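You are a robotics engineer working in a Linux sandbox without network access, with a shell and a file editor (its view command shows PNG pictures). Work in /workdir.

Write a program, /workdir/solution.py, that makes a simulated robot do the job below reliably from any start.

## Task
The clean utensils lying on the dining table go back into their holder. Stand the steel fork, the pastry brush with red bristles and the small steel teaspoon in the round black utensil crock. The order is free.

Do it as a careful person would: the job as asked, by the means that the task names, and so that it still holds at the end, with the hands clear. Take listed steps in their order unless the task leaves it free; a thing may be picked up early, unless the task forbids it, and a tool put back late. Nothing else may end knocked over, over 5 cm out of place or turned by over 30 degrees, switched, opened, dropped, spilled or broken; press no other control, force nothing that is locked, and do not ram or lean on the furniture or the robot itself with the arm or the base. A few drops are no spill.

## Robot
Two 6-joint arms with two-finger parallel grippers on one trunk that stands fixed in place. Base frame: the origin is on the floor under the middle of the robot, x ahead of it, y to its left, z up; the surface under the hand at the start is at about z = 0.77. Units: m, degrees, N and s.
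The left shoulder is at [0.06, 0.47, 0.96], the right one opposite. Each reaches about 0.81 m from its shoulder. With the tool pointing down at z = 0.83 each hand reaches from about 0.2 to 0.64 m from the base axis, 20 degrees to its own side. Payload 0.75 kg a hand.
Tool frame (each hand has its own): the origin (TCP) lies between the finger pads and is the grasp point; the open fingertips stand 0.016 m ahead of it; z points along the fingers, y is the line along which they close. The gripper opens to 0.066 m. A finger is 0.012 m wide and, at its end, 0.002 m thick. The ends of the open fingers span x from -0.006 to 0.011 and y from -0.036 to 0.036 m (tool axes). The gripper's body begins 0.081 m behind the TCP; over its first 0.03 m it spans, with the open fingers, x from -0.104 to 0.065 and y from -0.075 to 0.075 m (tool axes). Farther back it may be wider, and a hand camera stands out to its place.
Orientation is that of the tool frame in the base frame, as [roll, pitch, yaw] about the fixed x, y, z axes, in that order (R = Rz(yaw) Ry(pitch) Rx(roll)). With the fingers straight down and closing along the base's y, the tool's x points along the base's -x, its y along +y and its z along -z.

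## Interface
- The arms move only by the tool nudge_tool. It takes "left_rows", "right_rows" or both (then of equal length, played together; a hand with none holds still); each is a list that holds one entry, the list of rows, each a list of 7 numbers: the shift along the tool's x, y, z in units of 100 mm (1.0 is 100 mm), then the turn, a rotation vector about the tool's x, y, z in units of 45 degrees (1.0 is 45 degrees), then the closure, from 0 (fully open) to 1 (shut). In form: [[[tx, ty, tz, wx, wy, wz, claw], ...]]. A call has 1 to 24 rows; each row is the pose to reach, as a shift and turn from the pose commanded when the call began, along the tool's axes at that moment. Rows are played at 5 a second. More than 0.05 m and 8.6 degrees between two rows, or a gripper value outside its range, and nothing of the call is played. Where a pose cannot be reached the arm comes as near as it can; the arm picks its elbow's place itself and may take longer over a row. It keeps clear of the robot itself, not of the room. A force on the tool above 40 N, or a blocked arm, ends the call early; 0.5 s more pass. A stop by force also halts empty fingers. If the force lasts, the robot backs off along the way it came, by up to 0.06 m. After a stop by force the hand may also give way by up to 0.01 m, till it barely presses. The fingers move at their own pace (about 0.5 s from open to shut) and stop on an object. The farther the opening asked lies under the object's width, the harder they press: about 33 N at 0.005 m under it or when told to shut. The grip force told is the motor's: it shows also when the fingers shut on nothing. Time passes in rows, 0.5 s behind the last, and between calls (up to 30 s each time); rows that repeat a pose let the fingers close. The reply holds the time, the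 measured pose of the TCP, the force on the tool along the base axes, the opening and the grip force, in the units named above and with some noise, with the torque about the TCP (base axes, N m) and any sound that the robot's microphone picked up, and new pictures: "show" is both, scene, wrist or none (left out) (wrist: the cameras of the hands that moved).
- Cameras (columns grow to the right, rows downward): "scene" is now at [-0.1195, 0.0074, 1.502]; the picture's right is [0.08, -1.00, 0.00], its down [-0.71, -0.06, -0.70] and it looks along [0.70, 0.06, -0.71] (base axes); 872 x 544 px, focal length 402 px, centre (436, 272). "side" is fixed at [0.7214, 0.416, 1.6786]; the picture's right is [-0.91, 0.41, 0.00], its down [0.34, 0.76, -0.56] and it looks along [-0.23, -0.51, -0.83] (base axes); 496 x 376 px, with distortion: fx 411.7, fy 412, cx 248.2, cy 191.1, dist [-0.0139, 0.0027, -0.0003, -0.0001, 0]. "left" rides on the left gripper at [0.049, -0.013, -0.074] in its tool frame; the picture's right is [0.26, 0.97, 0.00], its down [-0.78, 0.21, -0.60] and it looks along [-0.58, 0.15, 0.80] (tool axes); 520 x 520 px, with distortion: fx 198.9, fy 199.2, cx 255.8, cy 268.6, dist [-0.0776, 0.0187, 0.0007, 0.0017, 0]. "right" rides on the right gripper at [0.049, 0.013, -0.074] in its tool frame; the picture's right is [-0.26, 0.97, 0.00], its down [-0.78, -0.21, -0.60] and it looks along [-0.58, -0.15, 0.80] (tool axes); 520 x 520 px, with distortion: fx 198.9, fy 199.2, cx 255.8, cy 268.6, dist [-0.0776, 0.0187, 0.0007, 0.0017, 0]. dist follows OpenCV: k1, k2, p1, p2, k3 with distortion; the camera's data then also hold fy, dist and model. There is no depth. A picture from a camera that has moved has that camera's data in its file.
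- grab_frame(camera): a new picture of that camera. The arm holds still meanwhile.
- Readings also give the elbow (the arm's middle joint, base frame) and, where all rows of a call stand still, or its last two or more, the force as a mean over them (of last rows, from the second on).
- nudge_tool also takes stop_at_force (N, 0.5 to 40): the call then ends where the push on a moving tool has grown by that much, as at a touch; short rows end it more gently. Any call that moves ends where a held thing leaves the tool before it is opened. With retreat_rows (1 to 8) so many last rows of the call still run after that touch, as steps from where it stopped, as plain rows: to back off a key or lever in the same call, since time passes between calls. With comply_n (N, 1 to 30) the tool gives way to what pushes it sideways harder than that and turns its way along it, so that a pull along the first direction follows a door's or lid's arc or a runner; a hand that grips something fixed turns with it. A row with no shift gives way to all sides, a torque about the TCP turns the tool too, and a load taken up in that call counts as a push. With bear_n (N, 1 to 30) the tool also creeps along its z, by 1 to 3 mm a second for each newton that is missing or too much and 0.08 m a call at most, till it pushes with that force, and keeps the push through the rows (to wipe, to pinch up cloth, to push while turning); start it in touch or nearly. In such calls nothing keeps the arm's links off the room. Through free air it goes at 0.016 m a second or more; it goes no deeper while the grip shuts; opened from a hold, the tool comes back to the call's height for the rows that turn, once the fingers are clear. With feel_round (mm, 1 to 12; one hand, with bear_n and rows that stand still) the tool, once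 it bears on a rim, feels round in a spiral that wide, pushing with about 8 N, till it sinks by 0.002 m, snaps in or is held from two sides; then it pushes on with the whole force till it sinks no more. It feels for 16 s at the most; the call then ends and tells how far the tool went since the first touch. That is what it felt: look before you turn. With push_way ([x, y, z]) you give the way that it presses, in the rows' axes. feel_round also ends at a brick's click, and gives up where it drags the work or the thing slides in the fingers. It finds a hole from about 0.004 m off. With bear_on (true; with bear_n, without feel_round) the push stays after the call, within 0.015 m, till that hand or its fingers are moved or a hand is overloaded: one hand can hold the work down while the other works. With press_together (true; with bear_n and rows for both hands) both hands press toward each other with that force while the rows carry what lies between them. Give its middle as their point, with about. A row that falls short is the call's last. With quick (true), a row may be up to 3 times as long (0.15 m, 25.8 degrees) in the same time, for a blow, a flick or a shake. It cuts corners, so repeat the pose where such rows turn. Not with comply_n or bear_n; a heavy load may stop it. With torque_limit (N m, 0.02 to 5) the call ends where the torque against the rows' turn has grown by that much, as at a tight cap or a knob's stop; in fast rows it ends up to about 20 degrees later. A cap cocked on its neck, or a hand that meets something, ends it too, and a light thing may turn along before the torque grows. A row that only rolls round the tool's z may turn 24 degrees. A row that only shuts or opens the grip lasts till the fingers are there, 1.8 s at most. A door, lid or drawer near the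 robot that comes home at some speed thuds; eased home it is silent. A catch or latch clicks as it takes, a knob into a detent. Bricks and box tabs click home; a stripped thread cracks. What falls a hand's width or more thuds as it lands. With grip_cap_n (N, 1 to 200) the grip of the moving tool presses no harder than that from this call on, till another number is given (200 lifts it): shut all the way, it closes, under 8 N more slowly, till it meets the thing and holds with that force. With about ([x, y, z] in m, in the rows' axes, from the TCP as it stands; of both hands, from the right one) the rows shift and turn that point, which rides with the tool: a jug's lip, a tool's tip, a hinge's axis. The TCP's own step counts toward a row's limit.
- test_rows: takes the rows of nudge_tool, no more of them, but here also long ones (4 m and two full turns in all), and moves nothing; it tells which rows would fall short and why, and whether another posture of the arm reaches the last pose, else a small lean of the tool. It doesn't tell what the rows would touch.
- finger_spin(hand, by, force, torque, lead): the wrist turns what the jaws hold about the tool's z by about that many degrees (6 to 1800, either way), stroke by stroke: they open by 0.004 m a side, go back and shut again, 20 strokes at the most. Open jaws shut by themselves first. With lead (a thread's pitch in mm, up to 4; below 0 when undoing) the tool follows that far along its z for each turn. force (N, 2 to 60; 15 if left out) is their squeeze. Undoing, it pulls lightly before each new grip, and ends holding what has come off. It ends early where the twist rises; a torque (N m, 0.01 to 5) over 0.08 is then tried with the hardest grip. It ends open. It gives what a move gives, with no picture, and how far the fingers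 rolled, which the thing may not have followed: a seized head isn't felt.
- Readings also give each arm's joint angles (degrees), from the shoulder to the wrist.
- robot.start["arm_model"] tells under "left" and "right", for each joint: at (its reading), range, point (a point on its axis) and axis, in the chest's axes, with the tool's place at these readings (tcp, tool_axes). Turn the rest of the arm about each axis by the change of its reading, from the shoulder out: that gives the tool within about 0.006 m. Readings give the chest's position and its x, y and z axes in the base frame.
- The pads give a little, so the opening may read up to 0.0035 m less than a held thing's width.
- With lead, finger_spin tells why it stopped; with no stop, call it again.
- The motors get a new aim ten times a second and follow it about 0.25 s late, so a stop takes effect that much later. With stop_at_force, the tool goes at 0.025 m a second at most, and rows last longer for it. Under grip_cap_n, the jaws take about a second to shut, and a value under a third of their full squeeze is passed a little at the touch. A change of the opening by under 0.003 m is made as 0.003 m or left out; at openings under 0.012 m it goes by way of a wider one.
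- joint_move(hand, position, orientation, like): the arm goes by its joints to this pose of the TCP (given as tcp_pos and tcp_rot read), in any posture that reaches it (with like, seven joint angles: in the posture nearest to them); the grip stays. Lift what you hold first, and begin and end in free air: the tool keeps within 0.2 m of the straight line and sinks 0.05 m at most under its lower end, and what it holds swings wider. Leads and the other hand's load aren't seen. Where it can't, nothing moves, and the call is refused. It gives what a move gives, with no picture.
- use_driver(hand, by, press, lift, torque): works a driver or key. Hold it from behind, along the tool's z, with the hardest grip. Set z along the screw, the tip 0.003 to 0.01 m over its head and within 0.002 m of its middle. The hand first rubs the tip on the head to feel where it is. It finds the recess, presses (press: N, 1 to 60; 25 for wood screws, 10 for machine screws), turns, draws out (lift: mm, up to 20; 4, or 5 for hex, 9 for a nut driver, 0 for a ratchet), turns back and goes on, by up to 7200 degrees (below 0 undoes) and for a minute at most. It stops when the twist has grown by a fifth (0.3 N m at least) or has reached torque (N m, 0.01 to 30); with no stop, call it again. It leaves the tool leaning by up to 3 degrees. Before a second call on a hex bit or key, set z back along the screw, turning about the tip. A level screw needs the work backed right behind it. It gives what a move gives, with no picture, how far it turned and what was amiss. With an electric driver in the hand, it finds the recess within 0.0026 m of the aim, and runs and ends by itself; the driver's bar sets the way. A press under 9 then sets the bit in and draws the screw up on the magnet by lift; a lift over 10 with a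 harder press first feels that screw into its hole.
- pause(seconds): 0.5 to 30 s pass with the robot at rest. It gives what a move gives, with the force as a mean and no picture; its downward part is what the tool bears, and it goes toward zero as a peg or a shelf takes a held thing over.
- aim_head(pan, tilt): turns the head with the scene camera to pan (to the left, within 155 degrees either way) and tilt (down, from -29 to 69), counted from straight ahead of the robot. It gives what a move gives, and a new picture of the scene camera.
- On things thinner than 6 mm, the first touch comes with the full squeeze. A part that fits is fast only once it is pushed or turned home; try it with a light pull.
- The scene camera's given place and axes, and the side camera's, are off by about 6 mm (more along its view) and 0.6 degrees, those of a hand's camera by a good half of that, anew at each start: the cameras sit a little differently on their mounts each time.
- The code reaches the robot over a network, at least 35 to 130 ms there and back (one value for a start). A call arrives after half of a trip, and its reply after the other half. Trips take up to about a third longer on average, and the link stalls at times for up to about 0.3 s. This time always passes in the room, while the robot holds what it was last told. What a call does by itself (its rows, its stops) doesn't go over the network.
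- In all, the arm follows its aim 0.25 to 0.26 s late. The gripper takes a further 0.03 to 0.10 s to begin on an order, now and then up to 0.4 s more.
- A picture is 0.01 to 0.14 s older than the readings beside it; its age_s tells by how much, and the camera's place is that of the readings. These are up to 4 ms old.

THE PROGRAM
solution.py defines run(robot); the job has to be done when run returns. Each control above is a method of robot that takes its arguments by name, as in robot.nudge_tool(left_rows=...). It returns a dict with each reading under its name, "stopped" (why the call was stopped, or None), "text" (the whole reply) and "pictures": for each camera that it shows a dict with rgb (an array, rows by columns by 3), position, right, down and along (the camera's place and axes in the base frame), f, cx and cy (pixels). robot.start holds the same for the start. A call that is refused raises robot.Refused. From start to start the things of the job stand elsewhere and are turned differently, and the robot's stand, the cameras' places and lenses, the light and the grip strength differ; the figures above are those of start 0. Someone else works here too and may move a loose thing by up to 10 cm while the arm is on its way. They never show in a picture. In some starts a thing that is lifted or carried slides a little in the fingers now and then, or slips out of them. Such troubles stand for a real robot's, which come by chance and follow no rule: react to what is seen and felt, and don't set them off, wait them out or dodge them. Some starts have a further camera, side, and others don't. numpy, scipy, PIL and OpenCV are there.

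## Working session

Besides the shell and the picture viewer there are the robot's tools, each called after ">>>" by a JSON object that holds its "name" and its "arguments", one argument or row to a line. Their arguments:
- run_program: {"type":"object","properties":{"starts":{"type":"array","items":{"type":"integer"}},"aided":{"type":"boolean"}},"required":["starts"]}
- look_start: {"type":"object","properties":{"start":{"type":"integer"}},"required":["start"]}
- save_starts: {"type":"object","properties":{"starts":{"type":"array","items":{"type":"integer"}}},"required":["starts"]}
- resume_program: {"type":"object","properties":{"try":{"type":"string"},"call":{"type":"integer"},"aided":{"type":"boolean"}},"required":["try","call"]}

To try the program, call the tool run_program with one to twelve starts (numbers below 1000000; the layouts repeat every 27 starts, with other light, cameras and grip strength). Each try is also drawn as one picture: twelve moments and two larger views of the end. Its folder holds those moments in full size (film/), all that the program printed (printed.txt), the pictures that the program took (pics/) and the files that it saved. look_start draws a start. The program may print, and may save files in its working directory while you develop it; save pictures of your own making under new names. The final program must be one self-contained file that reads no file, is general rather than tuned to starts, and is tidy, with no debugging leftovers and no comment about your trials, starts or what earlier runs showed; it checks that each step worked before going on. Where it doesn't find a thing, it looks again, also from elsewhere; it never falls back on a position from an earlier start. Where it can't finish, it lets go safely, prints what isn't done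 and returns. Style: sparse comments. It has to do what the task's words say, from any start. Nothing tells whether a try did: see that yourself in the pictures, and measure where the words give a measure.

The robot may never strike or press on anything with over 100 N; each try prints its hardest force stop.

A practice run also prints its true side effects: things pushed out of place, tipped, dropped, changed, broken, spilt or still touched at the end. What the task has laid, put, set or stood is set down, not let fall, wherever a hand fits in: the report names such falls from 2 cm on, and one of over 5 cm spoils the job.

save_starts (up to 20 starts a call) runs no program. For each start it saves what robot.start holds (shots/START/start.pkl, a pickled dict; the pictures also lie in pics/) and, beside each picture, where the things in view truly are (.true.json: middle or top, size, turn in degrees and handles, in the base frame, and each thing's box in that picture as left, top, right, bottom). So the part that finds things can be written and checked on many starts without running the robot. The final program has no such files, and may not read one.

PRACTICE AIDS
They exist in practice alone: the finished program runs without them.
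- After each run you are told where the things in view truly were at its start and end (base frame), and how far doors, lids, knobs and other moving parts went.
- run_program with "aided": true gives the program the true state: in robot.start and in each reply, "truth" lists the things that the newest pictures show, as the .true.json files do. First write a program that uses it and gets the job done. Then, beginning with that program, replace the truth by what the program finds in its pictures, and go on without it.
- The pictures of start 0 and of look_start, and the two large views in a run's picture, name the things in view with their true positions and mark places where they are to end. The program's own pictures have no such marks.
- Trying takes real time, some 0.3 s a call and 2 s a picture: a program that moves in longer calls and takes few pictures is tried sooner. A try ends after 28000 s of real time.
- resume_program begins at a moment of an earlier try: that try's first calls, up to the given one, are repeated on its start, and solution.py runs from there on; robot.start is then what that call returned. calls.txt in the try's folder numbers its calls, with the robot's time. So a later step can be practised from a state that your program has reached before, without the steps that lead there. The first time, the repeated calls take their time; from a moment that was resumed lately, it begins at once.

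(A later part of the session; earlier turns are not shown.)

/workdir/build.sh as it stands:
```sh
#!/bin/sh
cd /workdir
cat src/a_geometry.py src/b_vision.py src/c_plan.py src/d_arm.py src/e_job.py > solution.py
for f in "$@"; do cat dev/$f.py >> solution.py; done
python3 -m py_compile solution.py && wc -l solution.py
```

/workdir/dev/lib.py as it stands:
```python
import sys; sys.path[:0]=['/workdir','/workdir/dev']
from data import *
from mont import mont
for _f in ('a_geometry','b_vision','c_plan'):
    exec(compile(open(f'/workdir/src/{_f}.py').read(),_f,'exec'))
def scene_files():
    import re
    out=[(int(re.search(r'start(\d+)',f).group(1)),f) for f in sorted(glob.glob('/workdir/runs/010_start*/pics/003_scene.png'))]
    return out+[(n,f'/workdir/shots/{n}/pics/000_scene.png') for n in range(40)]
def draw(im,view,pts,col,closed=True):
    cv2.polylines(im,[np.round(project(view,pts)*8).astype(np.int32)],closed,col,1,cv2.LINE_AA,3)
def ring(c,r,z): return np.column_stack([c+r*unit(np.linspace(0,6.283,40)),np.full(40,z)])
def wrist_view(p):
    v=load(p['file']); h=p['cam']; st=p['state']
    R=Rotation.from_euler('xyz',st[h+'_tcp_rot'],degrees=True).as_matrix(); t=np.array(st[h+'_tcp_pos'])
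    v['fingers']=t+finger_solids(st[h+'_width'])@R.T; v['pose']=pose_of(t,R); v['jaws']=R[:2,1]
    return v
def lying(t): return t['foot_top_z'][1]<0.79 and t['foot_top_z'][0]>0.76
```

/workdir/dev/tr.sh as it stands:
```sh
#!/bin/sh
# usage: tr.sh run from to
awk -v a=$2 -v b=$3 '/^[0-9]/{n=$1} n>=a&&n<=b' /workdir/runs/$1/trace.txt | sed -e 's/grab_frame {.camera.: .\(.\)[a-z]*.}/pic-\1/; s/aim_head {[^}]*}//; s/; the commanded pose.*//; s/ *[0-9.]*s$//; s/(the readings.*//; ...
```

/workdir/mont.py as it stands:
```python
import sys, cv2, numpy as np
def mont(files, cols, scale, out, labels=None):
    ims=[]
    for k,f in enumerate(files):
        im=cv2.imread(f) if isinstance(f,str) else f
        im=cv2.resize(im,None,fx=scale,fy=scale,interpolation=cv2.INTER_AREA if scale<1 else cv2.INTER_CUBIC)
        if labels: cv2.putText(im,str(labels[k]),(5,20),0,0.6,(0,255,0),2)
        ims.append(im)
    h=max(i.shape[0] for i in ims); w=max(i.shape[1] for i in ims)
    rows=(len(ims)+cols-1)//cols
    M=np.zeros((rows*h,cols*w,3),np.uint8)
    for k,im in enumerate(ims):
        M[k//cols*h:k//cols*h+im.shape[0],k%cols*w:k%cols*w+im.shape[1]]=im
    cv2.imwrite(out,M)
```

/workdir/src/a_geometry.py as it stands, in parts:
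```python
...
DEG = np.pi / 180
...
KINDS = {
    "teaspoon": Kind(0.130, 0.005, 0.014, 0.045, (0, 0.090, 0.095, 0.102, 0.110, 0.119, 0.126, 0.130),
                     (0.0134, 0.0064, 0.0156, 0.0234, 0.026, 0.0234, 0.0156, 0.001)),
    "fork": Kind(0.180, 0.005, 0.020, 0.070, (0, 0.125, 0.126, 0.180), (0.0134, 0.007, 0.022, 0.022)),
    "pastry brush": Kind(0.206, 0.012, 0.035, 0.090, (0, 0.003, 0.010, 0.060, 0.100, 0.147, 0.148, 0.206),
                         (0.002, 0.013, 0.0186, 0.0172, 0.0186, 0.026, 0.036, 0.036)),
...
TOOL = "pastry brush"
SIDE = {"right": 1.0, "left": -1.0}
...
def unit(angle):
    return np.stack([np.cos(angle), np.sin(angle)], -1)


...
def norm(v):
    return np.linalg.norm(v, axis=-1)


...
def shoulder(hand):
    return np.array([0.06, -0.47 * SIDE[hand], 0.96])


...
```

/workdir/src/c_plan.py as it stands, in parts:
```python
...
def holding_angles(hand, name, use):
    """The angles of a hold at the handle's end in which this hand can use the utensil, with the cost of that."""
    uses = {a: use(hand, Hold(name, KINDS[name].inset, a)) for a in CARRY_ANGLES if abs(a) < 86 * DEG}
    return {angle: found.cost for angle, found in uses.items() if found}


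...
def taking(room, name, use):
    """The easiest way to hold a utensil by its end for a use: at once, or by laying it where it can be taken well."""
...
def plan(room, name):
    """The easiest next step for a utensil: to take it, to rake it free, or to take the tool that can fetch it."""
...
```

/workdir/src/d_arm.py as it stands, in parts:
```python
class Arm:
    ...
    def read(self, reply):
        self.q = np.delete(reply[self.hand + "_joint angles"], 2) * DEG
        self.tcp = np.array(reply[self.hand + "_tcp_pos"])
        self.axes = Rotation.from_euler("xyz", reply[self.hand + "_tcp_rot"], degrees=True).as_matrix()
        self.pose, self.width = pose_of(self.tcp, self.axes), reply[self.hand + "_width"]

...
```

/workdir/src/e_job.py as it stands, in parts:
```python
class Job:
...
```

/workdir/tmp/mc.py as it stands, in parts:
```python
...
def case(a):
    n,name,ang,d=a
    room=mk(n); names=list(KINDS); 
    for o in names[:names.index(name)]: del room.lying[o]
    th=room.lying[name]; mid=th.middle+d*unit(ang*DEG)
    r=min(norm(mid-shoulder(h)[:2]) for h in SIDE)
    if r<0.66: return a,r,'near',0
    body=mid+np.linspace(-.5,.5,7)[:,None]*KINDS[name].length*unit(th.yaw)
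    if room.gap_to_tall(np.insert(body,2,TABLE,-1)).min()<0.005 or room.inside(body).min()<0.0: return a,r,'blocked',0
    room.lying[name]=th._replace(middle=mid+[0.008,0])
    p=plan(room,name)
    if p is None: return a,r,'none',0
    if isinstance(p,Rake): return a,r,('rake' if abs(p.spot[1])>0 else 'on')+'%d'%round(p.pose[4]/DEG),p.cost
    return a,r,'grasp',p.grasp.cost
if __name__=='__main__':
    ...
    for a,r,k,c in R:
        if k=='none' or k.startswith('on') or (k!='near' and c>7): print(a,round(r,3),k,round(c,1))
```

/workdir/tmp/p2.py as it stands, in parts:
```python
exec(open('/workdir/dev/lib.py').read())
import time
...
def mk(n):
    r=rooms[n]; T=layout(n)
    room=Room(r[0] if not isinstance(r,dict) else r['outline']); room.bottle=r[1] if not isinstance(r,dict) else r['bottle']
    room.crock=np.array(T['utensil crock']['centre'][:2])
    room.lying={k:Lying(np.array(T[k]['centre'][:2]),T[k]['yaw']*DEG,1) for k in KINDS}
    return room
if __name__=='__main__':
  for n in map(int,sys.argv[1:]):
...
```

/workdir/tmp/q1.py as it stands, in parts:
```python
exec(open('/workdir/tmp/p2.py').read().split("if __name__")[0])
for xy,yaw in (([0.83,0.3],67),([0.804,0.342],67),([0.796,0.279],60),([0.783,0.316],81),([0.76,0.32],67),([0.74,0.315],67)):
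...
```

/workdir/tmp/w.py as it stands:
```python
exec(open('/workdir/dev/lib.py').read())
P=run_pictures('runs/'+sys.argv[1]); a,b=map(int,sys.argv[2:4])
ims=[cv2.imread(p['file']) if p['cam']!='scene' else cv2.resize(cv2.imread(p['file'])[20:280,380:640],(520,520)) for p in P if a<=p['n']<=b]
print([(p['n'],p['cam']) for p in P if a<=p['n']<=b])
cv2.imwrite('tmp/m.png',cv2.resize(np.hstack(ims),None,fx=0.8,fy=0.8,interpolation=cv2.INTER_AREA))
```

```bash
cd /workdir; dev/tr.sh 046_start611 0 70
```

```text
1 survey te [0.784, 0.279, 0.772] y63 z[0.77, 0.775]
# survey [ 0.6685 -0.1385] {te(0.796 0.279 y60 s0.53) fo(0.476 0.009 y67 s0.58) pa(0.489 0.149 y172 s0.59)} 0.6694
# plan 5.5932 l c0.0 [0.5022 0.1473 0.7720 h-8 t0] pa in90.0 b-90 op41 sl11 left None
2 advance>relay>pick>sight>travel l t52 r18 [0.5026 0.1479 0.8636] h-8 t0.2 l0.1 F28 w0.0659 g0 miss [0.3 0.6 1.6] 
3 advance>relay>pick>sight>look pic-l te [0.784, 0.279, 0.772] y63 z[0.77, 0.775]
# sight (0.480 0.161 y173 s0.68)
# refit l c0.0 [0.4926 0.1597 0.7720 h-7 t0] pa in90.0 b-90 op41 sl11
4 advance>relay>pick>close_in>move l t55 r10 [0.4927 0.1601 0.8030] h-7 t-0.1 l0.1 F5 w0.0410 g0 miss [0.1 0.4 1. ] 
5 advance>relay>pick>close_in>look_closely>look pic-l te [0.784, 0.279, 0.772] y63 z[0.77, 0.775]
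# closely (0.479 0.159 y173 s0.66)
# refit l c0.0 [0.4917 0.1570 0.7720 h-7 t0] pa in90.0 b-90 op41 sl11
6 advance>relay>pick>settle>move l t57 r3 [0.4922 0.1575 0.7914] h-7 t0.2 l-0.1 F8 w0.0410 g0 miss [0.6 0.4 1.4] 
7 advance>relay>pick>touch_down>move l t58 r4 [0.4917 0.1571 0.7758] h-7 t0.2 l-0.1 F8 w0.0410 g0 miss [0.1 0. 0.8] 
8 advance>relay>pick>touch_down l t59 r3 [0.4916 0.1572 0.7720] h-7 t0.2 l-0.1 F10 w0.0410 g0
9 advance>relay>pick>touch_down l t61 r3 [0.4917 0.1570 0.7721] h-7 t0.2 l-0.1 F16 w0.0413 g1
10 advance>relay>pick>touch_down l t62 r2 [0.4917 0.1573 0.7720] h-7 t0.2 l0.0 F12 w0.0406 g0
11 advance>relay>pick>look_closely>look pic-l te [0.784, 0.279, 0.772] y63 z[0.77, 0.775]
# closely (0.477 0.157 y173 s0.60)
# touch -0.0018 -0.0018 0.0000
12 advance>relay>pick>grip l t63 r3 [0.4912 0.1586 0.7716] h-7 t-0.1 l0.2 F14 w0.0166 g30
13 advance>relay>pick>move l t66 r8 [0.4910 0.1581 0.8104] h-7 t-0.4 l0.3 F10 w0.0166 g29 miss [-0.2 -0.5 -1.2] 
14 advance>relay>lay_down>travel l t70 r19 [0.4799 0.1800 0.8105] h45 t0.1 l0.1 F24 w0.0166 g29 miss [-0.1 0. -1.5] 
15 advance>relay>lay_down>touch_down>move l t73 r12 [0.4801 0.1798 0.7760] h45 t0.0 l-0.1 F7 w0.0166 g29 miss [ 0.1 -0.2 1. ] 
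16 advance>relay>lay_down>touch_down l t74 r3 [0.4795 0.1802 0.7728] h45 t0.0 l0.0 F6 w0.0166 g29
17 advance>relay>lay_down>touch_down l t76 r3 [0.4798 0.1800 0.7716] h45 t0.0 l-0.1 F10 w0.0166 g29
18 advance>relay>lay_down>touch_down l t77 r2 [0.4798 0.1800 0.7715] h45 t0.0 l-0.1 F10 w0.0166 g29
19 advance>relay>lay_down>let_go>grip l t78 r3 [0.4802 0.1794 0.7723] h45 t0.0 l-0.1 F6 w0.0422 g0
20 advance>relay>lay_down>move l t80 r9 [0.4802 0.1794 0.8429] h45 t0.0 l-0.1 F8 w0.0426 g0 miss [0. 0. 0.6] 
21 clear_hands>travel l t85 r17 [0.2687 0.4494 1.1199] h0 t0.0 l-0.1 F9 w0.0426 g0 miss [-1.3 -0.6 -0.1] 
22 clear_hands>rest_at>hop l t86 r0 [0.2688 0.4495 1.1204] h-0 t0.0 l-0.1 F4 w0.0426 g0
23 survey te [0.784, 0.279, 0.772] y63 z[0.77, 0.775]
# survey [ 0.6685 -0.1385] {te(0.796 0.279 y60 s0.53) fo(0.476 0.009 y67 s0.59) pa(0.481 0.172 y-135 s0.58)} 0.6683
# plan 3.4605 l c3.5 [0.5268 0.2178 0.7739 h-135 t20] pa in35.0 b70 op41 sl12 None None
24 advance>fetch>pick>sight>travel l t93 r15 [0.3963 0.3349 0.9936] h-67 t10.0 l0.0 F14 w0.0656 g0
25 advance>fetch>pick>sight>travel l t97 r15 [0.5266 0.2189 0.8644] h-135 t19.8 l0.1 F29 w0.0656 g0 miss [-0.2 1.2 0.5] 
26 advance>fetch>pick>sight>look pic-l te [0.784, 0.279, 0.772] y63 z[0.77, 0.775]
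# sight (0.460 0.166 y-134 s0.65)
# refit l c3.5 [0.5057 0.2128 0.7739 h-134 t20] pa in35.0 b70 op41 sl12
27 advance>fetch>pick>close_in>move l t101 r11 [0.5059 0.2127 0.8028] h-134 t19.9 l-0.3 F8 w0.0406 g0 miss [ 0.2 -0. -1.1] 
28 advance>fetch>pick>close_in>look_closely>look pic-l te [0.784, 0.279, 0.772] y63 z[0.77, 0.775]
# closely (0.470 0.170 y-135 s0.56)
# refit l c3.5 [0.5156 0.2166 0.7739 h-135 t20] pa in35.0 b70 op41 sl12
29 advance>fetch>pick>settle>move l t103 r4 [0.5151 0.2163 0.7942] h-135 t20.2 l0.0 F25 w0.0406 g0 miss [-0.5 -0.4 2.2] 
30 advance>fetch>pick>touch_down>move l t104 r6 [0.5141 0.2173 0.7759] h-135 t20.3 l0.0 F7 w0.0406 g0 miss [-1.5 0.6 -1.1] 
31 advance>fetch>pick>touch_down l t106 r3 [0.5144 0.2172 0.7759] h-135 t20.4 l0.1 F11 w0.0410 g2
32 advance>fetch>pick>touch_down l t107 r2 [0.5141 0.2173 0.7758] h-135 t20.5 l0.0 F8 w0.0406 g0
33 advance>fetch>pick>look_closely>look pic-l te [0.784, 0.279, 0.772] y63 z[0.77, 0.775]
# closely (0.473 0.171 y-134 s0.50)
# touch 0.0026 -0.0029 0.0019
34 advance>fetch>pick>grip l t108 r3 [0.5136 0.2177 0.7752] h-135 t20.5 l-0.2 F6 w0.0166 g29
35 advance>fetch>pick>move l t111 r8 [0.5152 0.2174 0.8160] h-135 t20.5 l-0.1 F9 w0.0166 g29 miss [ 1.6 -0.3 0.8] 
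# fetch 2.3274 left [0.7769 0.2811 0.9326 h140 t-84] None [-0.1472 0.085 ] pa in37.6 b69
36 advance>fetch>travel l t116 r22 [0.5215 0.1827 0.8747] h-75 t39.9 l-24.4 F22 w0.0166 g29
37 advance>fetch>travel l t121 r22 [0.5636 0.1961 0.9484] h8 t3.9 l-67.3 F21 w0.0166 g29
38 advance>fetch>travel l t126 r22 [0.6092 0.2677 1.0015] h121 t-79.2 l-31.1 F18 w0.0166 g29
39 advance>fetch>travel l t131 r22 [0.7774 0.2828 0.9718] h140 t-84.2 l-0.4 F26 w0.0166 g29 miss [ 0.5 1.7 -0.8] 
40 advance>fetch>move l t133 r6 [0.7764 0.2817 0.9421] h140 t-84.4 l-0.2 F5 w0.0166 g29 miss [-0.5 0.6 -0.5] 
41 advance>fetch>debug_look>look pic-l te [0.784, 0.279, 0.772] y63 z[0.77, 0.775]; pa [0.788, 0.292, 0.872] y-30 z[0.77, 0.973]
42 advance>fetch>move l t137 r16 [0.7180 0.3135 0.9229] h140 t-84.8 l0.4 F24 w0.0166 g29
43 advance>fetch>move l t140 r16 [0.6286 0.3650 0.9226] h140 t-84.8 l0.4 F17 w0.0166 g29 miss [-1.1 -1.1 -2. ] 
44 advance>fetch>debug_look>look pic-l te [0.692, 0.329, 0.772] y57 z[0.77, 0.775]; pa [0.658, 0.359, 0.859] y-33 z[0.77, 0.948]
45 advance>fetch>move l t143 r7 [0.6295 0.3667 0.9806] h140 t-84.5 l0.7 F10 w0.0166 g30 miss [ 1. 1.7 -2.1] 
46 clear_hands>lay_down>travel l t148 r23 [0.5976 0.2656 0.9680] h99 t-70.0 l-52.3 F17 w0.0166 g29
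47 clear_hands>lay_down>travel l t153 r23 [0.5494 0.2079 0.9289] h-30 t27.9 l-59.1 F16 w0.0166 g29
48 clear_hands>lay_down>travel l t158 r23 [0.5151 0.1981 0.8803] h-87 t38.1 l-18.8 F22 w0.0166 g28
49 clear_hands>lay_down>travel l t164 r23 [0.5149 0.2171 0.8152] h-134 t20.2 l-0.3 F6 w0.0166 g28 miss [-0.7 0.5 1.2] 
50 clear_hands>lay_down>touch_down>move l t166 r8 [0.5148 0.2169 0.7781] h-134 t20.2 l-0.2 F8 w0.0163 g29 miss [-0.8 0.3 1.1] 
51 clear_hands>lay_down>touch_down l t167 r3 [0.5145 0.2165 0.7750] h-134 t20.3 l-0.2 F9 w0.0163 g29
52 clear_hands>lay_down>touch_down l t168 r3 [0.5146 0.2165 0.7749] h-134 t20.2 l-0.2 F14 w0.0163 g29
53 clear_hands>lay_down>touch_down l t169 r2 [0.5146 0.2165 0.7749] h-134 t20.3 l-0.2 F9 w0.0163 g29
54 clear_hands>lay_down>let_go>grip l t171 r3 [0.5159 0.2151 0.7761] h-134 t20.4 l0.3 F7 w0.0416 g0
55 clear_hands>lay_down>move l t173 r9 [0.5151 0.2147 0.8477] h-134 t20.5 l0.2 F10 w0.0422 g0 miss [-0.8 -0.4 1.6] 
56 clear_hands>travel l t177 r15 [0.3902 0.3322 0.9809] h-68 t10.1 l-0.3 F16 w0.0422 g0
57 clear_hands>travel l t180 r15 [0.2694 0.4501 1.1207] h0 t0.0 l-0.1 F10 w0.0422 g0 miss [-0.6 0.1 0.7] 
58 clear_hands>rest_at>hop l t181 r0 [0.2693 0.4502 1.1209] h0 t-0.0 l-0.2 F8 w0.0422 g0
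59 survey te [0.691, 0.33, 0.772] y57 z[0.77, 0.775]
# survey [ 0.6685 -0.1385] {te(0.698 0.330 y54 s0.52) fo(0.476 0.009 y67 s0.59) pa(0.479 0.172 y-135 s0.59)} 0.6678
# plan 9.2616 l c2.5 [0.6800 0.3029 0.7751 h34 t35] te in29.2 b55 op43 sl12 right None
60 advance>relay>pick>sight>travel l t191 r21 [0.6791 0.3020 0.8643] h34 t34.8 l0.0 F31 w0.0659 g0 miss [-0.9 -0.9 -0.8] 
61 advance>relay>pick>sight>look pic-l te [0.691, 0.33, 0.772] y57 z[0.77, 0.775]
# sight (0.692 0.339 y60 s0.65)
# refit l c2.8 [0.6764 0.3103 0.7751 h40 t35] te in29.2 b55 op43 sl12
62 advance>relay>pick>close_in>move l t194 r9 [0.6750 0.3103 0.8036] h40 t34.6 l-0.2 F9 w0.0429 g0 miss [-1.4 -0. -1.5] 
63 advance>relay>pick>close_in>look_closely>look pic-l te [0.691, 0.33, 0.772] y57 z[0.77, 0.775]
# closely (0.700 0.348 y59 s0.47)
# refit l c3.1 [0.6846 0.3191 0.7751 h39 t35] te in29.2 b55 op43 sl12
64 advance>relay>pick>settle>move l t196 r4 [0.6848 0.3193 0.7941] h40 t34.8 l0.2 F29 w0.0429 g0 miss [0.2 0.2 1. ] 
65 advance>relay>pick>touch_down>move l t197 r5 [0.6847 0.3201 0.7785] h40 t35.1 l-0.1 F10 w0.0429 g0 miss [0.1 1. 0.5] 
66 advance>relay>pick>touch_down l t199 r3 [0.6851 0.3200 0.7785] h39 t35.3 l0.0 F21 w0.0432 g1
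67 advance>relay>pick>touch_down l t200 r2 [0.6848 0.3201 0.7785] h39 t35.3 l0.2 F7 w0.0429 g0
68 advance>relay>pick>look_closely>look pic-l te [0.691, 0.33, 0.772] y57 z[0.77, 0.775]
# closely (0.694 0.336 y59 s0.39)
# touch 0.0148 0.0012 0.0034
69 advance>relay>pick>move l t202 r7 [0.6825 0.3216 0.7931] h40 t35.1 l0.7 F25 w0.0429 g0 miss [-2.3 1.5 -3.3] 
70 advance>relay>pick>settle>move l t203 r4 [0.6769 0.3076 0.7918] h40 t35.0 l0.1 F29 w0.0429 g0 miss [-1.5 0.9 -1.2] 
```

```bash
cd /workdir; python3 tmp/w.py 046_start611 41 59; cp tmp/m.png tmp/m1.png; dev/tr.sh 046_start611 70 100 | cut -c1-150
```

```text
[(41, 'left'), (44, 'left'), (59, 'scene')]

70 advance>relay>pick>settle>move l t203 r4 [0.6769 0.3076 0.7918] h40 t35.0 l0.1 F29 w0.0429 g0 miss [-1.5 0.9 -1.2] 
71 advance>relay>pick>touch_down>move l t206 r9 [0.6788 0.3062 0.7785] h39 t35.1 l0.2 F28 w0.0429 g0 miss [ 0.4 -0.5 0.5] 
72 advance>relay>pick>touch_down l t207 r3 [0.6795 0.3058 0.7785] h39 t35.3 l0.1 F32 w0.0435 g1
73 advance>relay>pick>touch_down l t208 r3 [0.6798 0.3054 0.7786] h39 t35.4 l-0.1 F14 w0.0429 g0
74 advance>relay>pick>look_closely>look pic-l te [0.691, 0.33, 0.772] y57 z[0.77, 0.775]
# closely (0.693 0.336 y60 s0.39)
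# touch -0.0005 -0.0025 0.0035
75 advance>relay>pick>grip l t210 r3 [0.6795 0.3070 0.7783] h39 t35.5 l0.3 F7 w0.0109 g30
76 advance>relay>pick>move l t212 r8 [0.6785 0.3068 0.8165] h40 t35.5 l0.3 F10 w0.0109 g29 miss [-0.9 -0.2 -1.8] 
77 advance>relay>lay_down>travel l t217 r22 [0.5210 0.1519 0.8126] h1 t34.9 l0.3 F10 w0.0109 g29
78 advance>relay>lay_down>travel l t222 r22 [0.4008 -0.1209 0.8128] h-60 t34.4 l0.3 F30 w0.0109 g29 miss [-0.7 1.7 -2.2] 
79 advance>relay>lay_down>touch_down>move l t225 r9 [0.4000 -0.1217 0.7762] h-60 t34.6 l0.2 F5 w0.0109 g30 miss [-1.5 0.9 -1.9] 
80 advance>relay>lay_down>touch_down l t226 r3 [0.4002 -0.1208 0.7713] h-60 t34.5 l0.2 F8 w0.0109 g29
81 advance>relay>lay_down>touch_down l t227 r3 [0.4006 -0.1214 0.7702] h-60 t34.7 l0.2 F12 w0.0109 g29
82 advance>relay>lay_down>touch_down l t228 r3 [0.4010 -0.1220 0.7692] h-60 t34.9 l0.2 F24 w0.0109 g29
83 advance>relay>lay_down>touch_down l t229 r2 [0.4014 -0.1225 0.7691] h-60 t35.1 l0.2 F6 w0.0109 g29
84 advance>relay>lay_down>let_go>grip l t231 r3 [0.4092 -0.1174 0.7690] h-59 t34.8 l0.3 F15 w0.0362 g0
85 advance>relay>lay_down>move l t234 r9 [0.4078 -0.1164 0.8348] h-60 t34.6 l0.2 F9 w0.0368 g0 miss [-1.4 1. -4.2] 
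86 clear_hands>grip l t235 r3 [0.4081 -0.1168 0.8356] h-60 t34.7 l0.2 F10 w0.0368 g0
87 clear_hands>move l t236 r5 [0.4084 -0.1165 0.8850] h-60 t34.7 l0.2 F10 w0.0368 g0 miss [ 0.3 0.3 -0.6] 
88 clear_hands>travel l t242 r24 [0.2697 0.4485 1.1202] h-0 t0.4 l-0.3 F10 w0.0368 g0 miss [-0.3 -1.5 0.2] 
89 clear_hands>rest_at>hop l t243 r0 [0.2694 0.4506 1.1200] h0 t0.1 l0.0 F3 w0.0368 g0
90 survey te [0.415, -0.159, 0.772] y-62 z[0.77, 0.775]
# survey [ 0.6685 -0.1385] {te(0.418 -0.159 y-60 s0.58) fo(0.476 0.009 y67 s0.59) pa(0.480 0.172 y-135 s0.59)} 0.6689
# plan 2.6696 r c2.7 [0.3939 -0.1172 0.7739 h-60 t20] te in14.0 b70 op35 sl12 None None
91 advance>stand>pick>sight>travel r t251 r19 [0.3985 -0.1171 0.8710] h-60 t20.1 l1.2 F19 w0.0659 g0 miss [4.7 0. 7. ] 
92 advance>stand>pick>sight>look pic-r te [0.415, -0.159, 0.772] y-62 z[0.77, 0.775]
# sight (0.410 -0.160 y-61 s0.52)
# refit r c2.7 [0.3864 -0.1176 0.7739 h-61 t20] te in14.0 b70 op35 sl12
93 advance>stand>pick>close_in>move r t254 r8 [0.3886 -0.1176 0.8065] h-61 t20.4 l0.6 F5 w0.0349 g0 miss [ 2.2 -0. 2.5] 
94 advance>stand>pick>close_in>look_closely>look pic-r te [0.415, -0.159, 0.772] y-62 z[0.77, 0.775]
# closely (0.414 -0.162 y-61 s0.40)
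# refit r c2.7 [0.3910 -0.1195 0.7739 h-61 t20] te in14.0 b70 op35 sl12
95 advance>stand>pick>settle>move r t256 r3 [0.3933 -0.1207 0.7939] h-62 t20.2 l0.3 F6 w0.0349 g0 miss [ 2.3 -1.2 1.9] 
96 advance>stand>pick>touch_down>move r t257 r4 [0.3927 -0.1199 0.7781] h-62 t20.1 l0.2 F7 w0.0349 g0 miss [ 1.7 -0.4 1.1] 
97 advance>stand>pick>touch_down r t258 r3 [0.3923 -0.1205 0.7749] h-62 t20.1 l0.1 F7 w0.0352 g0
98 advance>stand>pick>touch_down r t259 r3 [0.3925 -0.1203 0.7749] h-61 t20.2 l0.2 F13 w0.0355 g2
99 advance>stand>pick>touch_down r t261 r3 [0.3954 -0.1230 0.7755] h-61 t20.9 l0.3 F12 w0.0349 g0
100 advance>stand>pick>look_closely>look pic-r te [0.415, -0.159, 0.772] y-62 z[0.77, 0.775]
# closely (0.416 -0.162 y-61 s0.45)
# touch 0.0043 0.0004 0.0016
```

View /workdir/runs/046_start611/film.png

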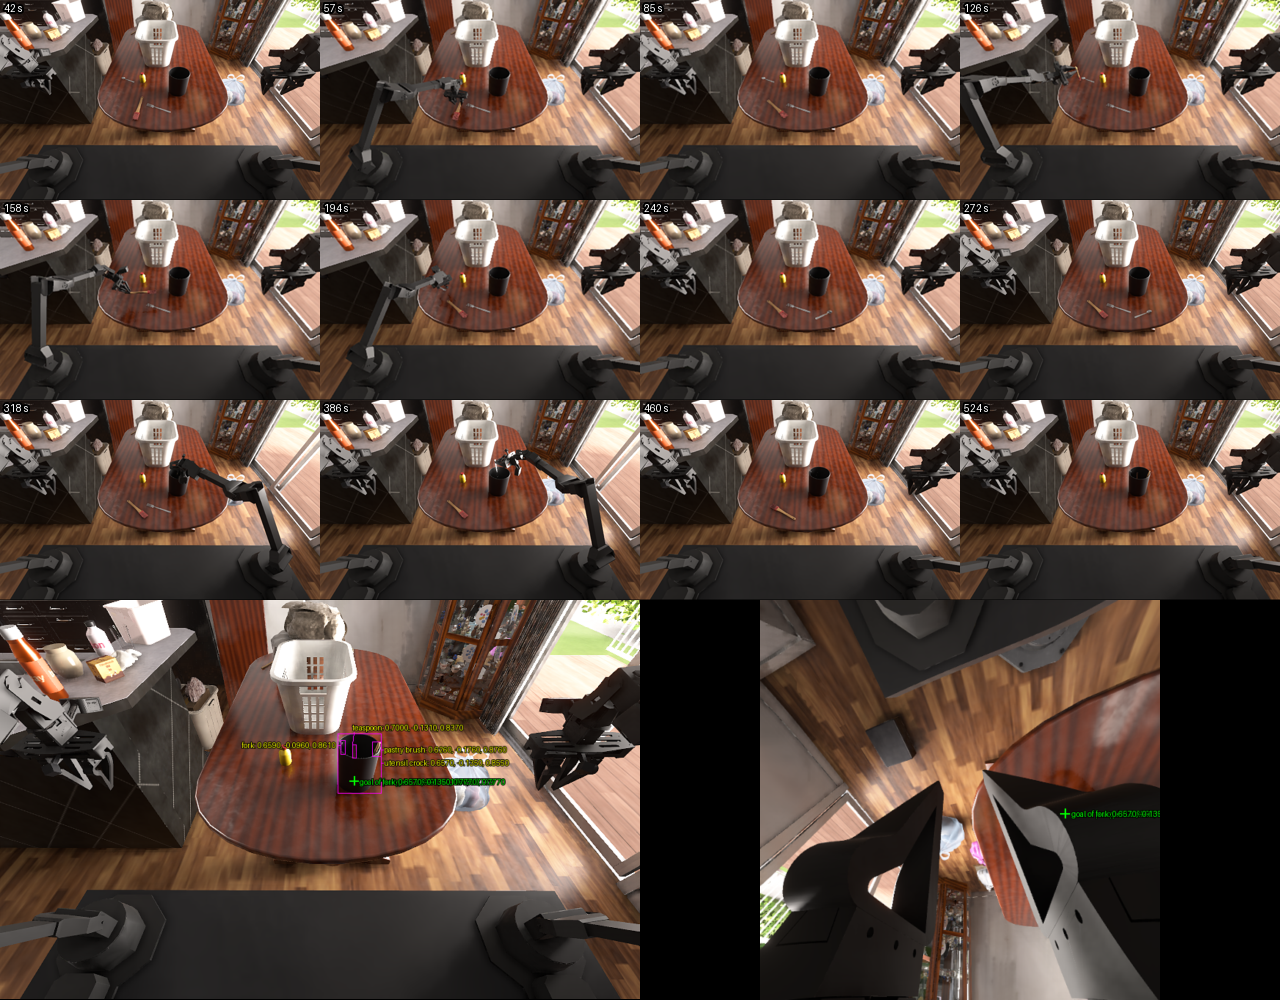

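```bash
cd /workdir; python3 - <<'E'
s=open('tmp/mc.py').read()
s=s.replace("    return a,r,'grasp',p.grasp.cost","    if p.grasp.hold.name!=name: return a,r,'fetch',p.cost\n    return a,r,'grasp',p.grasp.cost").replace("k=='none' or k.startswith('on')","k in('none','fetch') or k.startswith('on48')").replace('Pool(4)','Pool(2)')
open('tmp/mc.py','w').write(s)
E
OMP_NUM_THREADS=1 timeout 570 python3 tmp/mc.py
```

```text
teaspoon Counter({'near': 281, 'grasp': 27, 'fetch': 6, 'on38': 3, 'rake38': 3, 'blocked': 3, 'none': 1})
fork Counter({'near': 265, 'grasp': 27, 'fetch': 10, 'on38': 9, 'blocked': 7, 'on-35': 4, 'none': 2})
pastry brush Counter({'near': 236, 'grasp': 61, 'blocked': 12, 'on38': 12, 'on48': 1, 'none': 1, 'rake38': 1})
(0, 'fork', 30, 0.08) 0.685 none 0
(2, 'pastry brush', 0, 0.08) 0.745 on48 4.1
(2, 'pastry brush', 330, 0.08) 0.757 none 0
(5, 'fork', 300, 0.08) 0.749 fetch 3.9
(5, 'fork', 330, 0.08) 0.758 fetch 5.4
(12, 'teaspoon', 0, 0.08) 0.739 none 0
(12, 'teaspoon', 30, 0.08) 0.718 fetch 1.9
(12, 'teaspoon', 300, 0.08) 0.726 fetch 6.1
(13, 'fork', 300, 0.08) 0.678 fetch 9.0
(13, 'fork', 330, 0.08) 0.718 fetch 11.0
(14, 'fork', 330, 0.08) 0.664 fetch 3.3
(17, 'teaspoon', 0, 0.08) 0.746 fetch 5.1
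(17, 'teaspoon', 30, 0.08) 0.728 fetch 4.3
(17, 'teaspoon', 300, 0.08) 0.726 fetch 4.2
(17, 'teaspoon', 330, 0.08) 0.745 fetch 5.1
(18, 'teaspoon', 0, 0.08) 0.718 grasp 10.1
(20, 'fork', 270, 0.08) 0.701 fetch 6.8
(20, 'fork', 300, 0.08) 0.739 fetch 8.4
(20, 'fork', 330, 0.08) 0.776 fetch 9.6
(24, 'fork', 30, 0.08) 0.744 none 0
(24, 'fork', 270, 0.08) 0.751 fetch 3.9
(24, 'fork', 300, 0.08) 0.776 fetch 5.3
```

```bash
cd /workdir; cat > tmp/cmp.py <<'E'
import sys
src=sys.argv[1]
code=open('/workdir/tmp/p2.py').read().split("if __name__")[0].replace("exec(open('/workdir/dev/lib.py').read())","exec(open('/workdir/dev/lib.py').read().replace('/workdir/src/','%s/'))"%src)
exec(code)
for n in range(27):
    room=mk(n)
    for name in KINDS:
        room.lying={k:v._replace(middle=v.middle+[0.004,0]) for k,v in room.lying.items()}
        p=plan(room,name); print(n,name,type(p).__name__,p and round(p.cost,3))
        del room.lying[name]
E
export OMP_NUM_THREADS=1; python3 tmp/cmp.py /workdir/src > tmp/c1.txt & python3 tmp/cmp.py /workdir/old/v024_src > tmp/c0.txt; wait; diff tmp/c0.txt tmp/c1.txt && echo same; wc -l tmp/c1.txt
```

```text
same
81 tmp/c1.txt
```

```bash
cd /workdir; cat > tmp/q5.py <<'E'
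exec(open('/workdir/tmp/p2.py').read().split("if __name__")[0])
for n,name,ang in ((0,'fork',30),(12,'teaspoon',0),(24,'fork',30),(2,'pastry brush',330)):
    room=mk(n); th=room.lying[name]; th=room.lying[name]=th._replace(middle=th.middle+0.08*unit(ang*DEG)+[0.008,0])
    print(n,name,np.round(th.middle,3),round(th.yaw/DEG),'crock',room.crock,'bottle',np.round(room.bottle,3),'brush',room.lying[TOOL].middle,round(room.lying[TOOL].yaw/DEG))
    for h in SIDE: print('   ',h,{round(a/DEG):round(float(c),1) for a,c in holding_angles(h,TOOL,partial(fetching,room,name)).items()})
E
python3 tmp/q5.py
```

```text
0 fork [ 0.662 -0.13 ] -93 crock [ 0.749 -0.179] bottle [0.783 0.026] brush [0.493 0.031] 8
    right {}
    left {}
12 teaspoon [0.774 0.251] 55 crock [ 0.613 -0.056] bottle [0.786 0.2  ] brush [0.49  0.214] -27
    right {}
    left {}
24 fork [0.726 0.124] 74 crock [ 0.712 -0.169] bottle [0.764 0.141] brush [0.488 0.123] -4
    right {}
    left {}
2 pastry brush [0.699 0.053] 38 crock [ 0.772 -0.229] bottle [0.786 0.016] brush [0.69928203 0.053     ] 38
    right {80: 6.7, 75: 4.5, 70: 3.9, 65: 3.6, 60: 3.4, 55: 3.5, 50: 3.7, -55: 3.6, -60: 3.6, -65: 3.9, -70: 4.2, -75: 4.8, -80: 7.1}
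    left {85: 4.6, 80: 3.9, 75: 3.7, 70: 3.5, 65: 3.4, 60: 3.3, 55: 3.3, 50: 3.3, -55: 3.5, -60: 3.6, -65: 3.7, -70: 3.8, -75: 4.0, -80: 4.2, -85: 5.5}
```

```bash
cd /workdir; cat > dev/e15.py <<'E'


_plan, _fetch, _DONE = plan, Job.fetch, []


def plan(room, name):
    far = max(("teaspoon", "fork"), key=lambda k: min(norm(room.lying[k].middle - shoulder(h)[:2]) for h in SIDE))
    if _DONE:
        raise SystemExit
    if name != far:
        return None
    return taking(room, TOOL, partial(fetching, room, name))


def _f(self, *a):
    _fetch(self, *a)
    _DONE.append(1)


Job.fetch = _f
_run2 = run


def run(robot):
    try:
        _run2(robot)
    except SystemExit:
        pass
E
./build.sh harness e15
```

```text
1443 solution.py
```

>>> {"name": "run_program", "arguments": {
  "starts": [626,641,645,633,634,624],
  "aided": true
}}

```text
start 626: the program ran to its end; ended at 76 s after 35 calls; force stops 0; side effects: none; picture: runs/047_start626/film.png
truly, at the start (base frame, m): teaspoon middle [0.657, 0.367, 0.772], turned -102.0 degrees; utensil crock middle [0.595, -0.196, 0.855], turned 104.0 degrees; pastry brush middle [0.434, 0.228, 0.776], turned 75.0 degrees; fork middle [0.639, 0.117, 0.772], turned -152.0 degrees
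truly, at the end (base frame, m): teaspoon middle [0.657, 0.367, 0.772], turned -102.0 degrees; utensil crock middle [0.595, -0.196, 0.855], turned 104.0 degrees; pastry brush middle [0.435, 0.223, 0.776], turned 72.0 degrees; fork middle [0.639, 0.117, 0.772], turned -152.0 degrees

start 641: the program ran to its end; ended at 210 s after 103 calls; force stops 0; side effects: none; picture: runs/047_start641/film.png
truly, at the start (base frame, m): teaspoon middle [0.486, 0.227, 0.772], turned 156.0 degrees; utensil crock middle [0.583, -0.156, 0.855], turned -161.0 degrees; pastry brush middle [0.6, 0.105, 0.776], turned 180.0 degrees; fork middle [0.611, 0.043, 0.772], turned -172.0 degrees
truly, at the end (base frame, m): teaspoon middle [0.486, 0.227, 0.772], turned 156.0 degrees; utensil crock middle [0.583, -0.156, 0.855], turned -161.0 degrees; pastry brush middle [0.594, 0.343, 0.776], turned 30.0 degrees; fork middle [0.575, 0.132, 0.772], turned -171.0 degrees
fork: stopped in row 1 (left hand): the held thing left the tool

start 645: the program crashed; ended at 81 s after 34 calls; force stops 0; side effects: none; picture: runs/047_start645/film.png
truly, at the start (base frame, m): teaspoon middle [0.533, 0.252, 0.772], turned -152.0 degrees; utensil crock middle [0.712, -0.169, 0.855], turned -20.0 degrees; pastry brush middle [0.488, 0.123, 0.776], turned -4.0 degrees; fork middle [0.649, 0.084, 0.772], turned 73.0 degrees
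truly, at the end (base frame, m): teaspoon middle [0.533, 0.252, 0.772], turned -152.0 degrees; utensil crock middle [0.712, -0.169, 0.855], turned -20.0 degrees; pastry brush middle [0.489, 0.122, 0.777], turned -4.0 degrees; fork middle [0.599, 0.126, 0.772], turned 14.0 degrees
Traceback (most recent call last):
  File "solution.py", line 1441, in run
    _run2(robot)
    ~~~~~^^^^^^^
  File "solution.py", line 1413, in run
    _run(_Proxy(robot))
    ~~~~^^^^^^^^^^^^^^^
  File "solution.py", line 1316, in run
    if steps_left <= 0 or not job.step():
                              ~~~~~~~~^^
  File "solution.py", line 1290, in step
    if self.tries[name] < 12 and self.advance(name):
                                 ~~~~~~~~~~~~^^^^^^
  File "solution.py", line 1266, in advance
    step = plan(room, name)
  File "solution.py", line 1422, in plan
    far = max(("teaspoon", "fork"), key=lambda k: min(norm(room.lying[k].middle - shoulder(h)[:2]) for h in SIDE))
  File "solution.py", line 1422, in <lambda>
    far = max(("teaspoon", "fork"), key=lambda k: min(norm(room.lying[k].middle - shoulder(h)[:2]) for h in SIDE))
                                                  ~~~^^^^^^^^^^^^^^^^^^^^^^^^^^^^^^^^^^^^^^^^^^^^^^^^^^^^^^^^^^^^
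  File "solution.py", line 1422, in <genexpr>
    far = max(("teaspoon", "fork"), key=lambda k: min(norm(room.lying[k].middle - shoulder(h)[:2]) for h in SIDE))
                                                           ~~~~~~~~~~^^^
KeyError: 'fork'

start 633: the program ran to its end; ended at 86 s after 37 calls; force stops 0; side effects: none; picture: runs/047_start633/film.png
truly, at the start (base frame, m): teaspoon middle [0.686, 0.251, 0.772], turned 55.0 degrees; utensil crock middle [0.613, -0.056, 0.855], turned 168.0 degrees; pastry brush middle [0.49, 0.214, 0.776], turned -27.0 degrees; fork middle [0.41, 0.118, 0.772], turned -176.0 degrees
truly, at the end (base frame, m): teaspoon middle [0.638, 0.276, 0.772], turned 59.0 degrees; utensil crock middle [0.613, -0.056, 0.855], turned 168.0 degrees; pastry brush middle [0.491, 0.215, 0.776], turned -24.0 degrees; fork middle [0.41, 0.118, 0.772], turned -176.0 degrees

start 634: the program ran to its end; ended at 186 s after 90 calls; force stops 0; side effects: none; picture: runs/047_start634/film.png
truly, at the start (base frame, m): teaspoon middle [0.545, 0.216, 0.772], turned 21.0 degrees; utensil crock middle [0.594, -0.265, 0.855], turned 123.0 degrees; pastry brush middle [0.648, 0.107, 0.776], turned -161.0 degrees; fork middle [0.608, -0.063, 0.772], turned -153.0 degrees
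truly, at the end (base frame, m): teaspoon middle [0.545, 0.216, 0.772], turned 21.0 degrees; utensil crock middle [0.594, -0.265, 0.855], turned 123.0 degrees; pastry brush middle [0.531, 0.08, 0.776], turned 71.0 degrees; fork middle [0.568, -0.018, 0.772], turned -105.0 degrees
fork: stopped in row 8 (right hand): the held thing left the tool

start 624: the program ran to its end; ended at 131 s after 59 calls; force stops 0; side effects: none; picture: runs/047_start624/film.png
truly, at the start (base frame, m): teaspoon middle [0.576, 0.291, 0.772], turned -2.0 degrees; utensil crock middle [0.647, -0.264, 0.855], turned 171.0 degrees; pastry brush middle [0.488, 0.145, 0.776], turned -37.0 degrees; fork middle [0.617, -0.044, 0.772], turned -154.0 degrees
truly, at the end (base frame, m): teaspoon middle [0.576, 0.291, 0.772], turned -2.0 degrees; utensil crock middle [0.647, -0.264, 0.855], turned 171.0 degrees; pastry brush middle [0.493, 0.157, 0.776], turned -28.0 degrees; fork middle [0.54, 0.038, 0.772], turned -129.0 degrees
fork: stopped in row 7 (left hand): the held thing left the tool
```

```bash
cd /workdir; for r in 626 641 645 633 634 624; do echo == $r; dev/tr.sh 047_start$r 0 200 | grep -E '^# (fetch|survey|plan)|advance>fetch>(move|debug|travel)|left the tool|^[0-9]+ survey' | cut -c1-190; done
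```

```text
== 626
3 survey te [0.657, 0.367, 0.772] y-102 z[0.77, 0.775]
# survey [ 0.603 -0.196] {te(0.670 0.377 y-100 s0.53) fo(0.649 0.123 y-152 s0.55) pa(0.439 0.228 y75 s0.56)} 0.6728
# plan None
# plan 0.8252 l c0.8 [0.4219 0.1646 0.7735 h75 t15] pa in35.0 b75 op41 sl12 None None
# fetch 0.4932 left [0.6587 0.1518 0.9334 h110 t-90] None [-0.1165 0.1238] pa in36.8 b75
35 survey te [0.657, 0.367, 0.772] y-102 z[0.77, 0.775]
# survey [ 0.603 -0.196] {te(0.670 0.377 y-100 s0.53) fo(0.650 0.123 y-152 s0.55) pa(0.440 0.224 y72 s0.56)} 0.6729
== 641
3 survey te [0.486, 0.227, 0.772] y156 z[0.77, 0.775]
# survey [ 0.5835 -0.157 ] {te(0.485 0.226 y154 s0.60) fo(0.608 0.043 y-172 s0.58) pa(0.604 0.104 y179 s0.64)} 0.6690
# plan None
# plan 6.9512 l c0.7 [0.5885 0.1042 0.7747 h179 t-30] pa in121.5 b120 op45 sl12 left None
28 survey te [0.486, 0.227, 0.772] y156 z[0.77, 0.775]
# survey [ 0.583 -0.1565] {te(0.485 0.226 y154 s0.60) fo(0.608 0.043 y-172 s0.59) pa(0.607 0.409 y-134 s0.57)} 0.6639
# plan None
# plan 3.6398 l c0.0 [0.6164 0.4190 0.7725 h46 t5] pa in90.0 b-95 op41 sl11 left None
40 advance>relay>lay_down>travel l t76 r23 [0.6180 0.4143 0.8131] h44 t5.0 l-0.1 F11 w0.0000 g23 stopped in row 1 (left hand): the held thing left the tool
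45 survey te [0.486, 0.227, 0.772] y156 z[0.77, 0.775]
# survey [ 0.584 -0.157] {te(0.485 0.226 y154 s0.60) fo(0.608 0.043 y-172 s0.59) pa(0.607 0.413 y-133 s0.58)} 0.6629
# plan None
# plan 3.7263 l c0.1 [0.6174 0.4235 0.7730 h-133 t-10] pa in90.0 b100 op41 sl11 left None
70 survey te [0.486, 0.227, 0.772] y156 z[0.77, 0.775]
# survey [ 0.584 -0.157] {te(0.485 0.226 y154 s0.60) fo(0.608 0.043 y-172 s0.59) pa(0.584 0.343 y31 s0.61)} 0.6633
# plan None
# plan 1.0527 l c1.1 [0.5277 0.3088 0.7735 h31 t15] pa in35.0 b75 op41 sl12 None None
# fetch 1.3471 left [0.6282 0.0507 0.9350 h100 t-90] None [-0.0664 0.1565] pa in35.2 b75
103 survey te [0.486, 0.227, 0.772] y156 z[0.77, 0.775]
# survey [ 0.5825 -0.1565] {te(0.485 0.226 y154 s0.61) fo(0.571 0.131 y-171 s0.61) pa(0.587 0.340 y30 s0.62)} 0.6637
== 645
3 survey te [0.533, 0.252, 0.772] y-152 z[0.77, 0.775]
# survey [ 0.714 -0.1635] {te(0.539 0.263 y-152 s0.53) fo(0.651 0.091 y72 s0.53) pa(0.485 0.132 y-4 s0.61)} 0.6599
# plan None
# plan 2.8644 l c2.9 [0.4202 0.1359 0.7739 h-4 t20] pa in35.0 b70 op41 sl12 None None
# fetch 3.1857 left [0.6723 0.1037 0.9276 h110 t-90] None [-0.1434 0.0913] pa in38.3 b70
34 survey te [0.533, 0.252, 0.772] y-152 z[0.77, 0.775]
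# survey [ 0.714 -0.1635] {te(0.540 0.263 y-151 s0.52) pa(0.485 0.131 y-4 s0.58)} 0.6559
== 633
3 survey te [0.686, 0.251, 0.772] y55 z[0.77, 0.775]
# survey [ 0.6215 -0.0515] {te(0.697 0.262 y52 s0.49) fo(0.416 0.129 y-176 s0.63) pa(0.490 0.231 y-25 s0.54)} 0.6222
# plan 0.3947 l c0.4 [0.4304 0.2591 0.7730 h-25 t10] pa in35.0 b80 op41 sl12 None None
# fetch 0.4035 left [0.7010 0.2609 0.9352 h120 t-95] None [-0.1335 0.1052] pa in35.0 b80
37 survey te [0.638, 0.276, 0.772] y59 z[0.77, 0.775]
# survey [ 0.6215 -0.0515] {te(0.650 0.291 y55 s0.53) fo(0.416 0.129 y-176 s0.62) pa(0.491 0.232 y-23 s0.55)} 0.6212
== 634
3 survey te [0.545, 0.216, 0.772] y21 z[0.77, 0.775]
# survey [ 0.6035 -0.274 ] {te(0.556 0.209 y21 s0.57) fo(0.619 -0.069 y-154 s0.55) pa(0.667 0.102 y-162 s0.59)} 0.7072
# plan None
# plan 11.1462 l c5.0 [0.5887 0.0750 0.7751 h8 t35] pa in189.0 b-125 op65 sl11 right None
28 survey te [0.545, 0.216, 0.772] y21 z[0.77, 0.775]
# survey [ 0.605 -0.274] {te(0.557 0.210 y21 s0.57) fo(0.620 -0.069 y-154 s0.55) pa(0.501 0.003 y78 s0.54)} 0.7041
# plan None
# plan 3.9540 r c4.0 [0.4873 -0.0610 0.7735 h78 t15] pa in35.0 b75 op41 sl12 None None
47 advance>_f>fetch>pick>move r t92 r8 [0.5010 0.0146 0.8086] h82 t24.9 l0.5 F21 w0.0000 g25 stopped in row 8 (right hand): the held thing left the tool
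53 survey te [0.545, 0.216, 0.772] y21 z[0.77, 0.775]
# survey [ 0.603 -0.274] {te(0.557 0.209 y21 s0.57) fo(0.620 -0.069 y-154 s0.56) pa(0.533 0.071 y75 s0.56)} 0.7042
# plan None
# plan 5.1186 r c5.1 [0.5166 0.0084 0.7747 h73 t30] pa in35.0 b60 op42 sl11 None None
# fetch 3.4964 right [0.5747 -0.0841 0.9290 h-180 t-80] None [-0.1115 0.1283] pa in36.8 b60
90 survey te [0.545, 0.216, 0.772] y21 z[0.77, 0.775]
# survey [ 0.605 -0.274] {te(0.557 0.209 y20 s0.57) fo(0.579 -0.024 y-105 s0.54) pa(0.548 0.083 y70 s0.53)} 0.7071
== 624
3 survey te [0.576, 0.291, 0.772] y-2 z[0.77, 0.775]
# survey [ 0.651 -0.266] {te(0.574 0.288 y-0 s0.55) fo(0.614 -0.044 y-154 s0.54) pa(0.483 0.143 y-36 s0.49)} 0.6717
# plan None
# plan 3.3787 l c3.4 [0.4292 0.1811 0.7735 h-36 t15] pa in35.0 b75 op41 sl12 None None
15 advance>_f>fetch>pick>move l t27 r7 [0.4266 0.1925 0.8103] h-38 t14.8 l0.2 F1 w0.0000 g21 stopped in row 7 (left hand): the held thing left the tool
20 survey te [0.576, 0.291, 0.772] y-2 z[0.77, 0.775]
# survey [ 0.651 -0.266] {te(0.573 0.288 y0 s0.55) fo(0.615 -0.043 y-154 s0.53) pa(0.479 0.147 y-34 s0.50)} 0.6719
# plan None
# plan 4.6720 l c4.7 [0.4249 0.1829 0.7739 h152 t-20] pa in35.0 b-70 op44 sl11 None None
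# fetch 3.1975 left [0.6297 -0.0225 0.9358 h-70 t85] None [-0.1115 0.1283] pa in34.4 b-70
59 survey te [0.576, 0.291, 0.772] y-2 z[0.77, 0.775]
# survey [ 0.6515 -0.266 ] {te(0.574 0.288 y0 s0.54) fo(0.539 0.038 y-129 s0.50) pa(0.486 0.155 y-27 s0.49)} 0.6701
```

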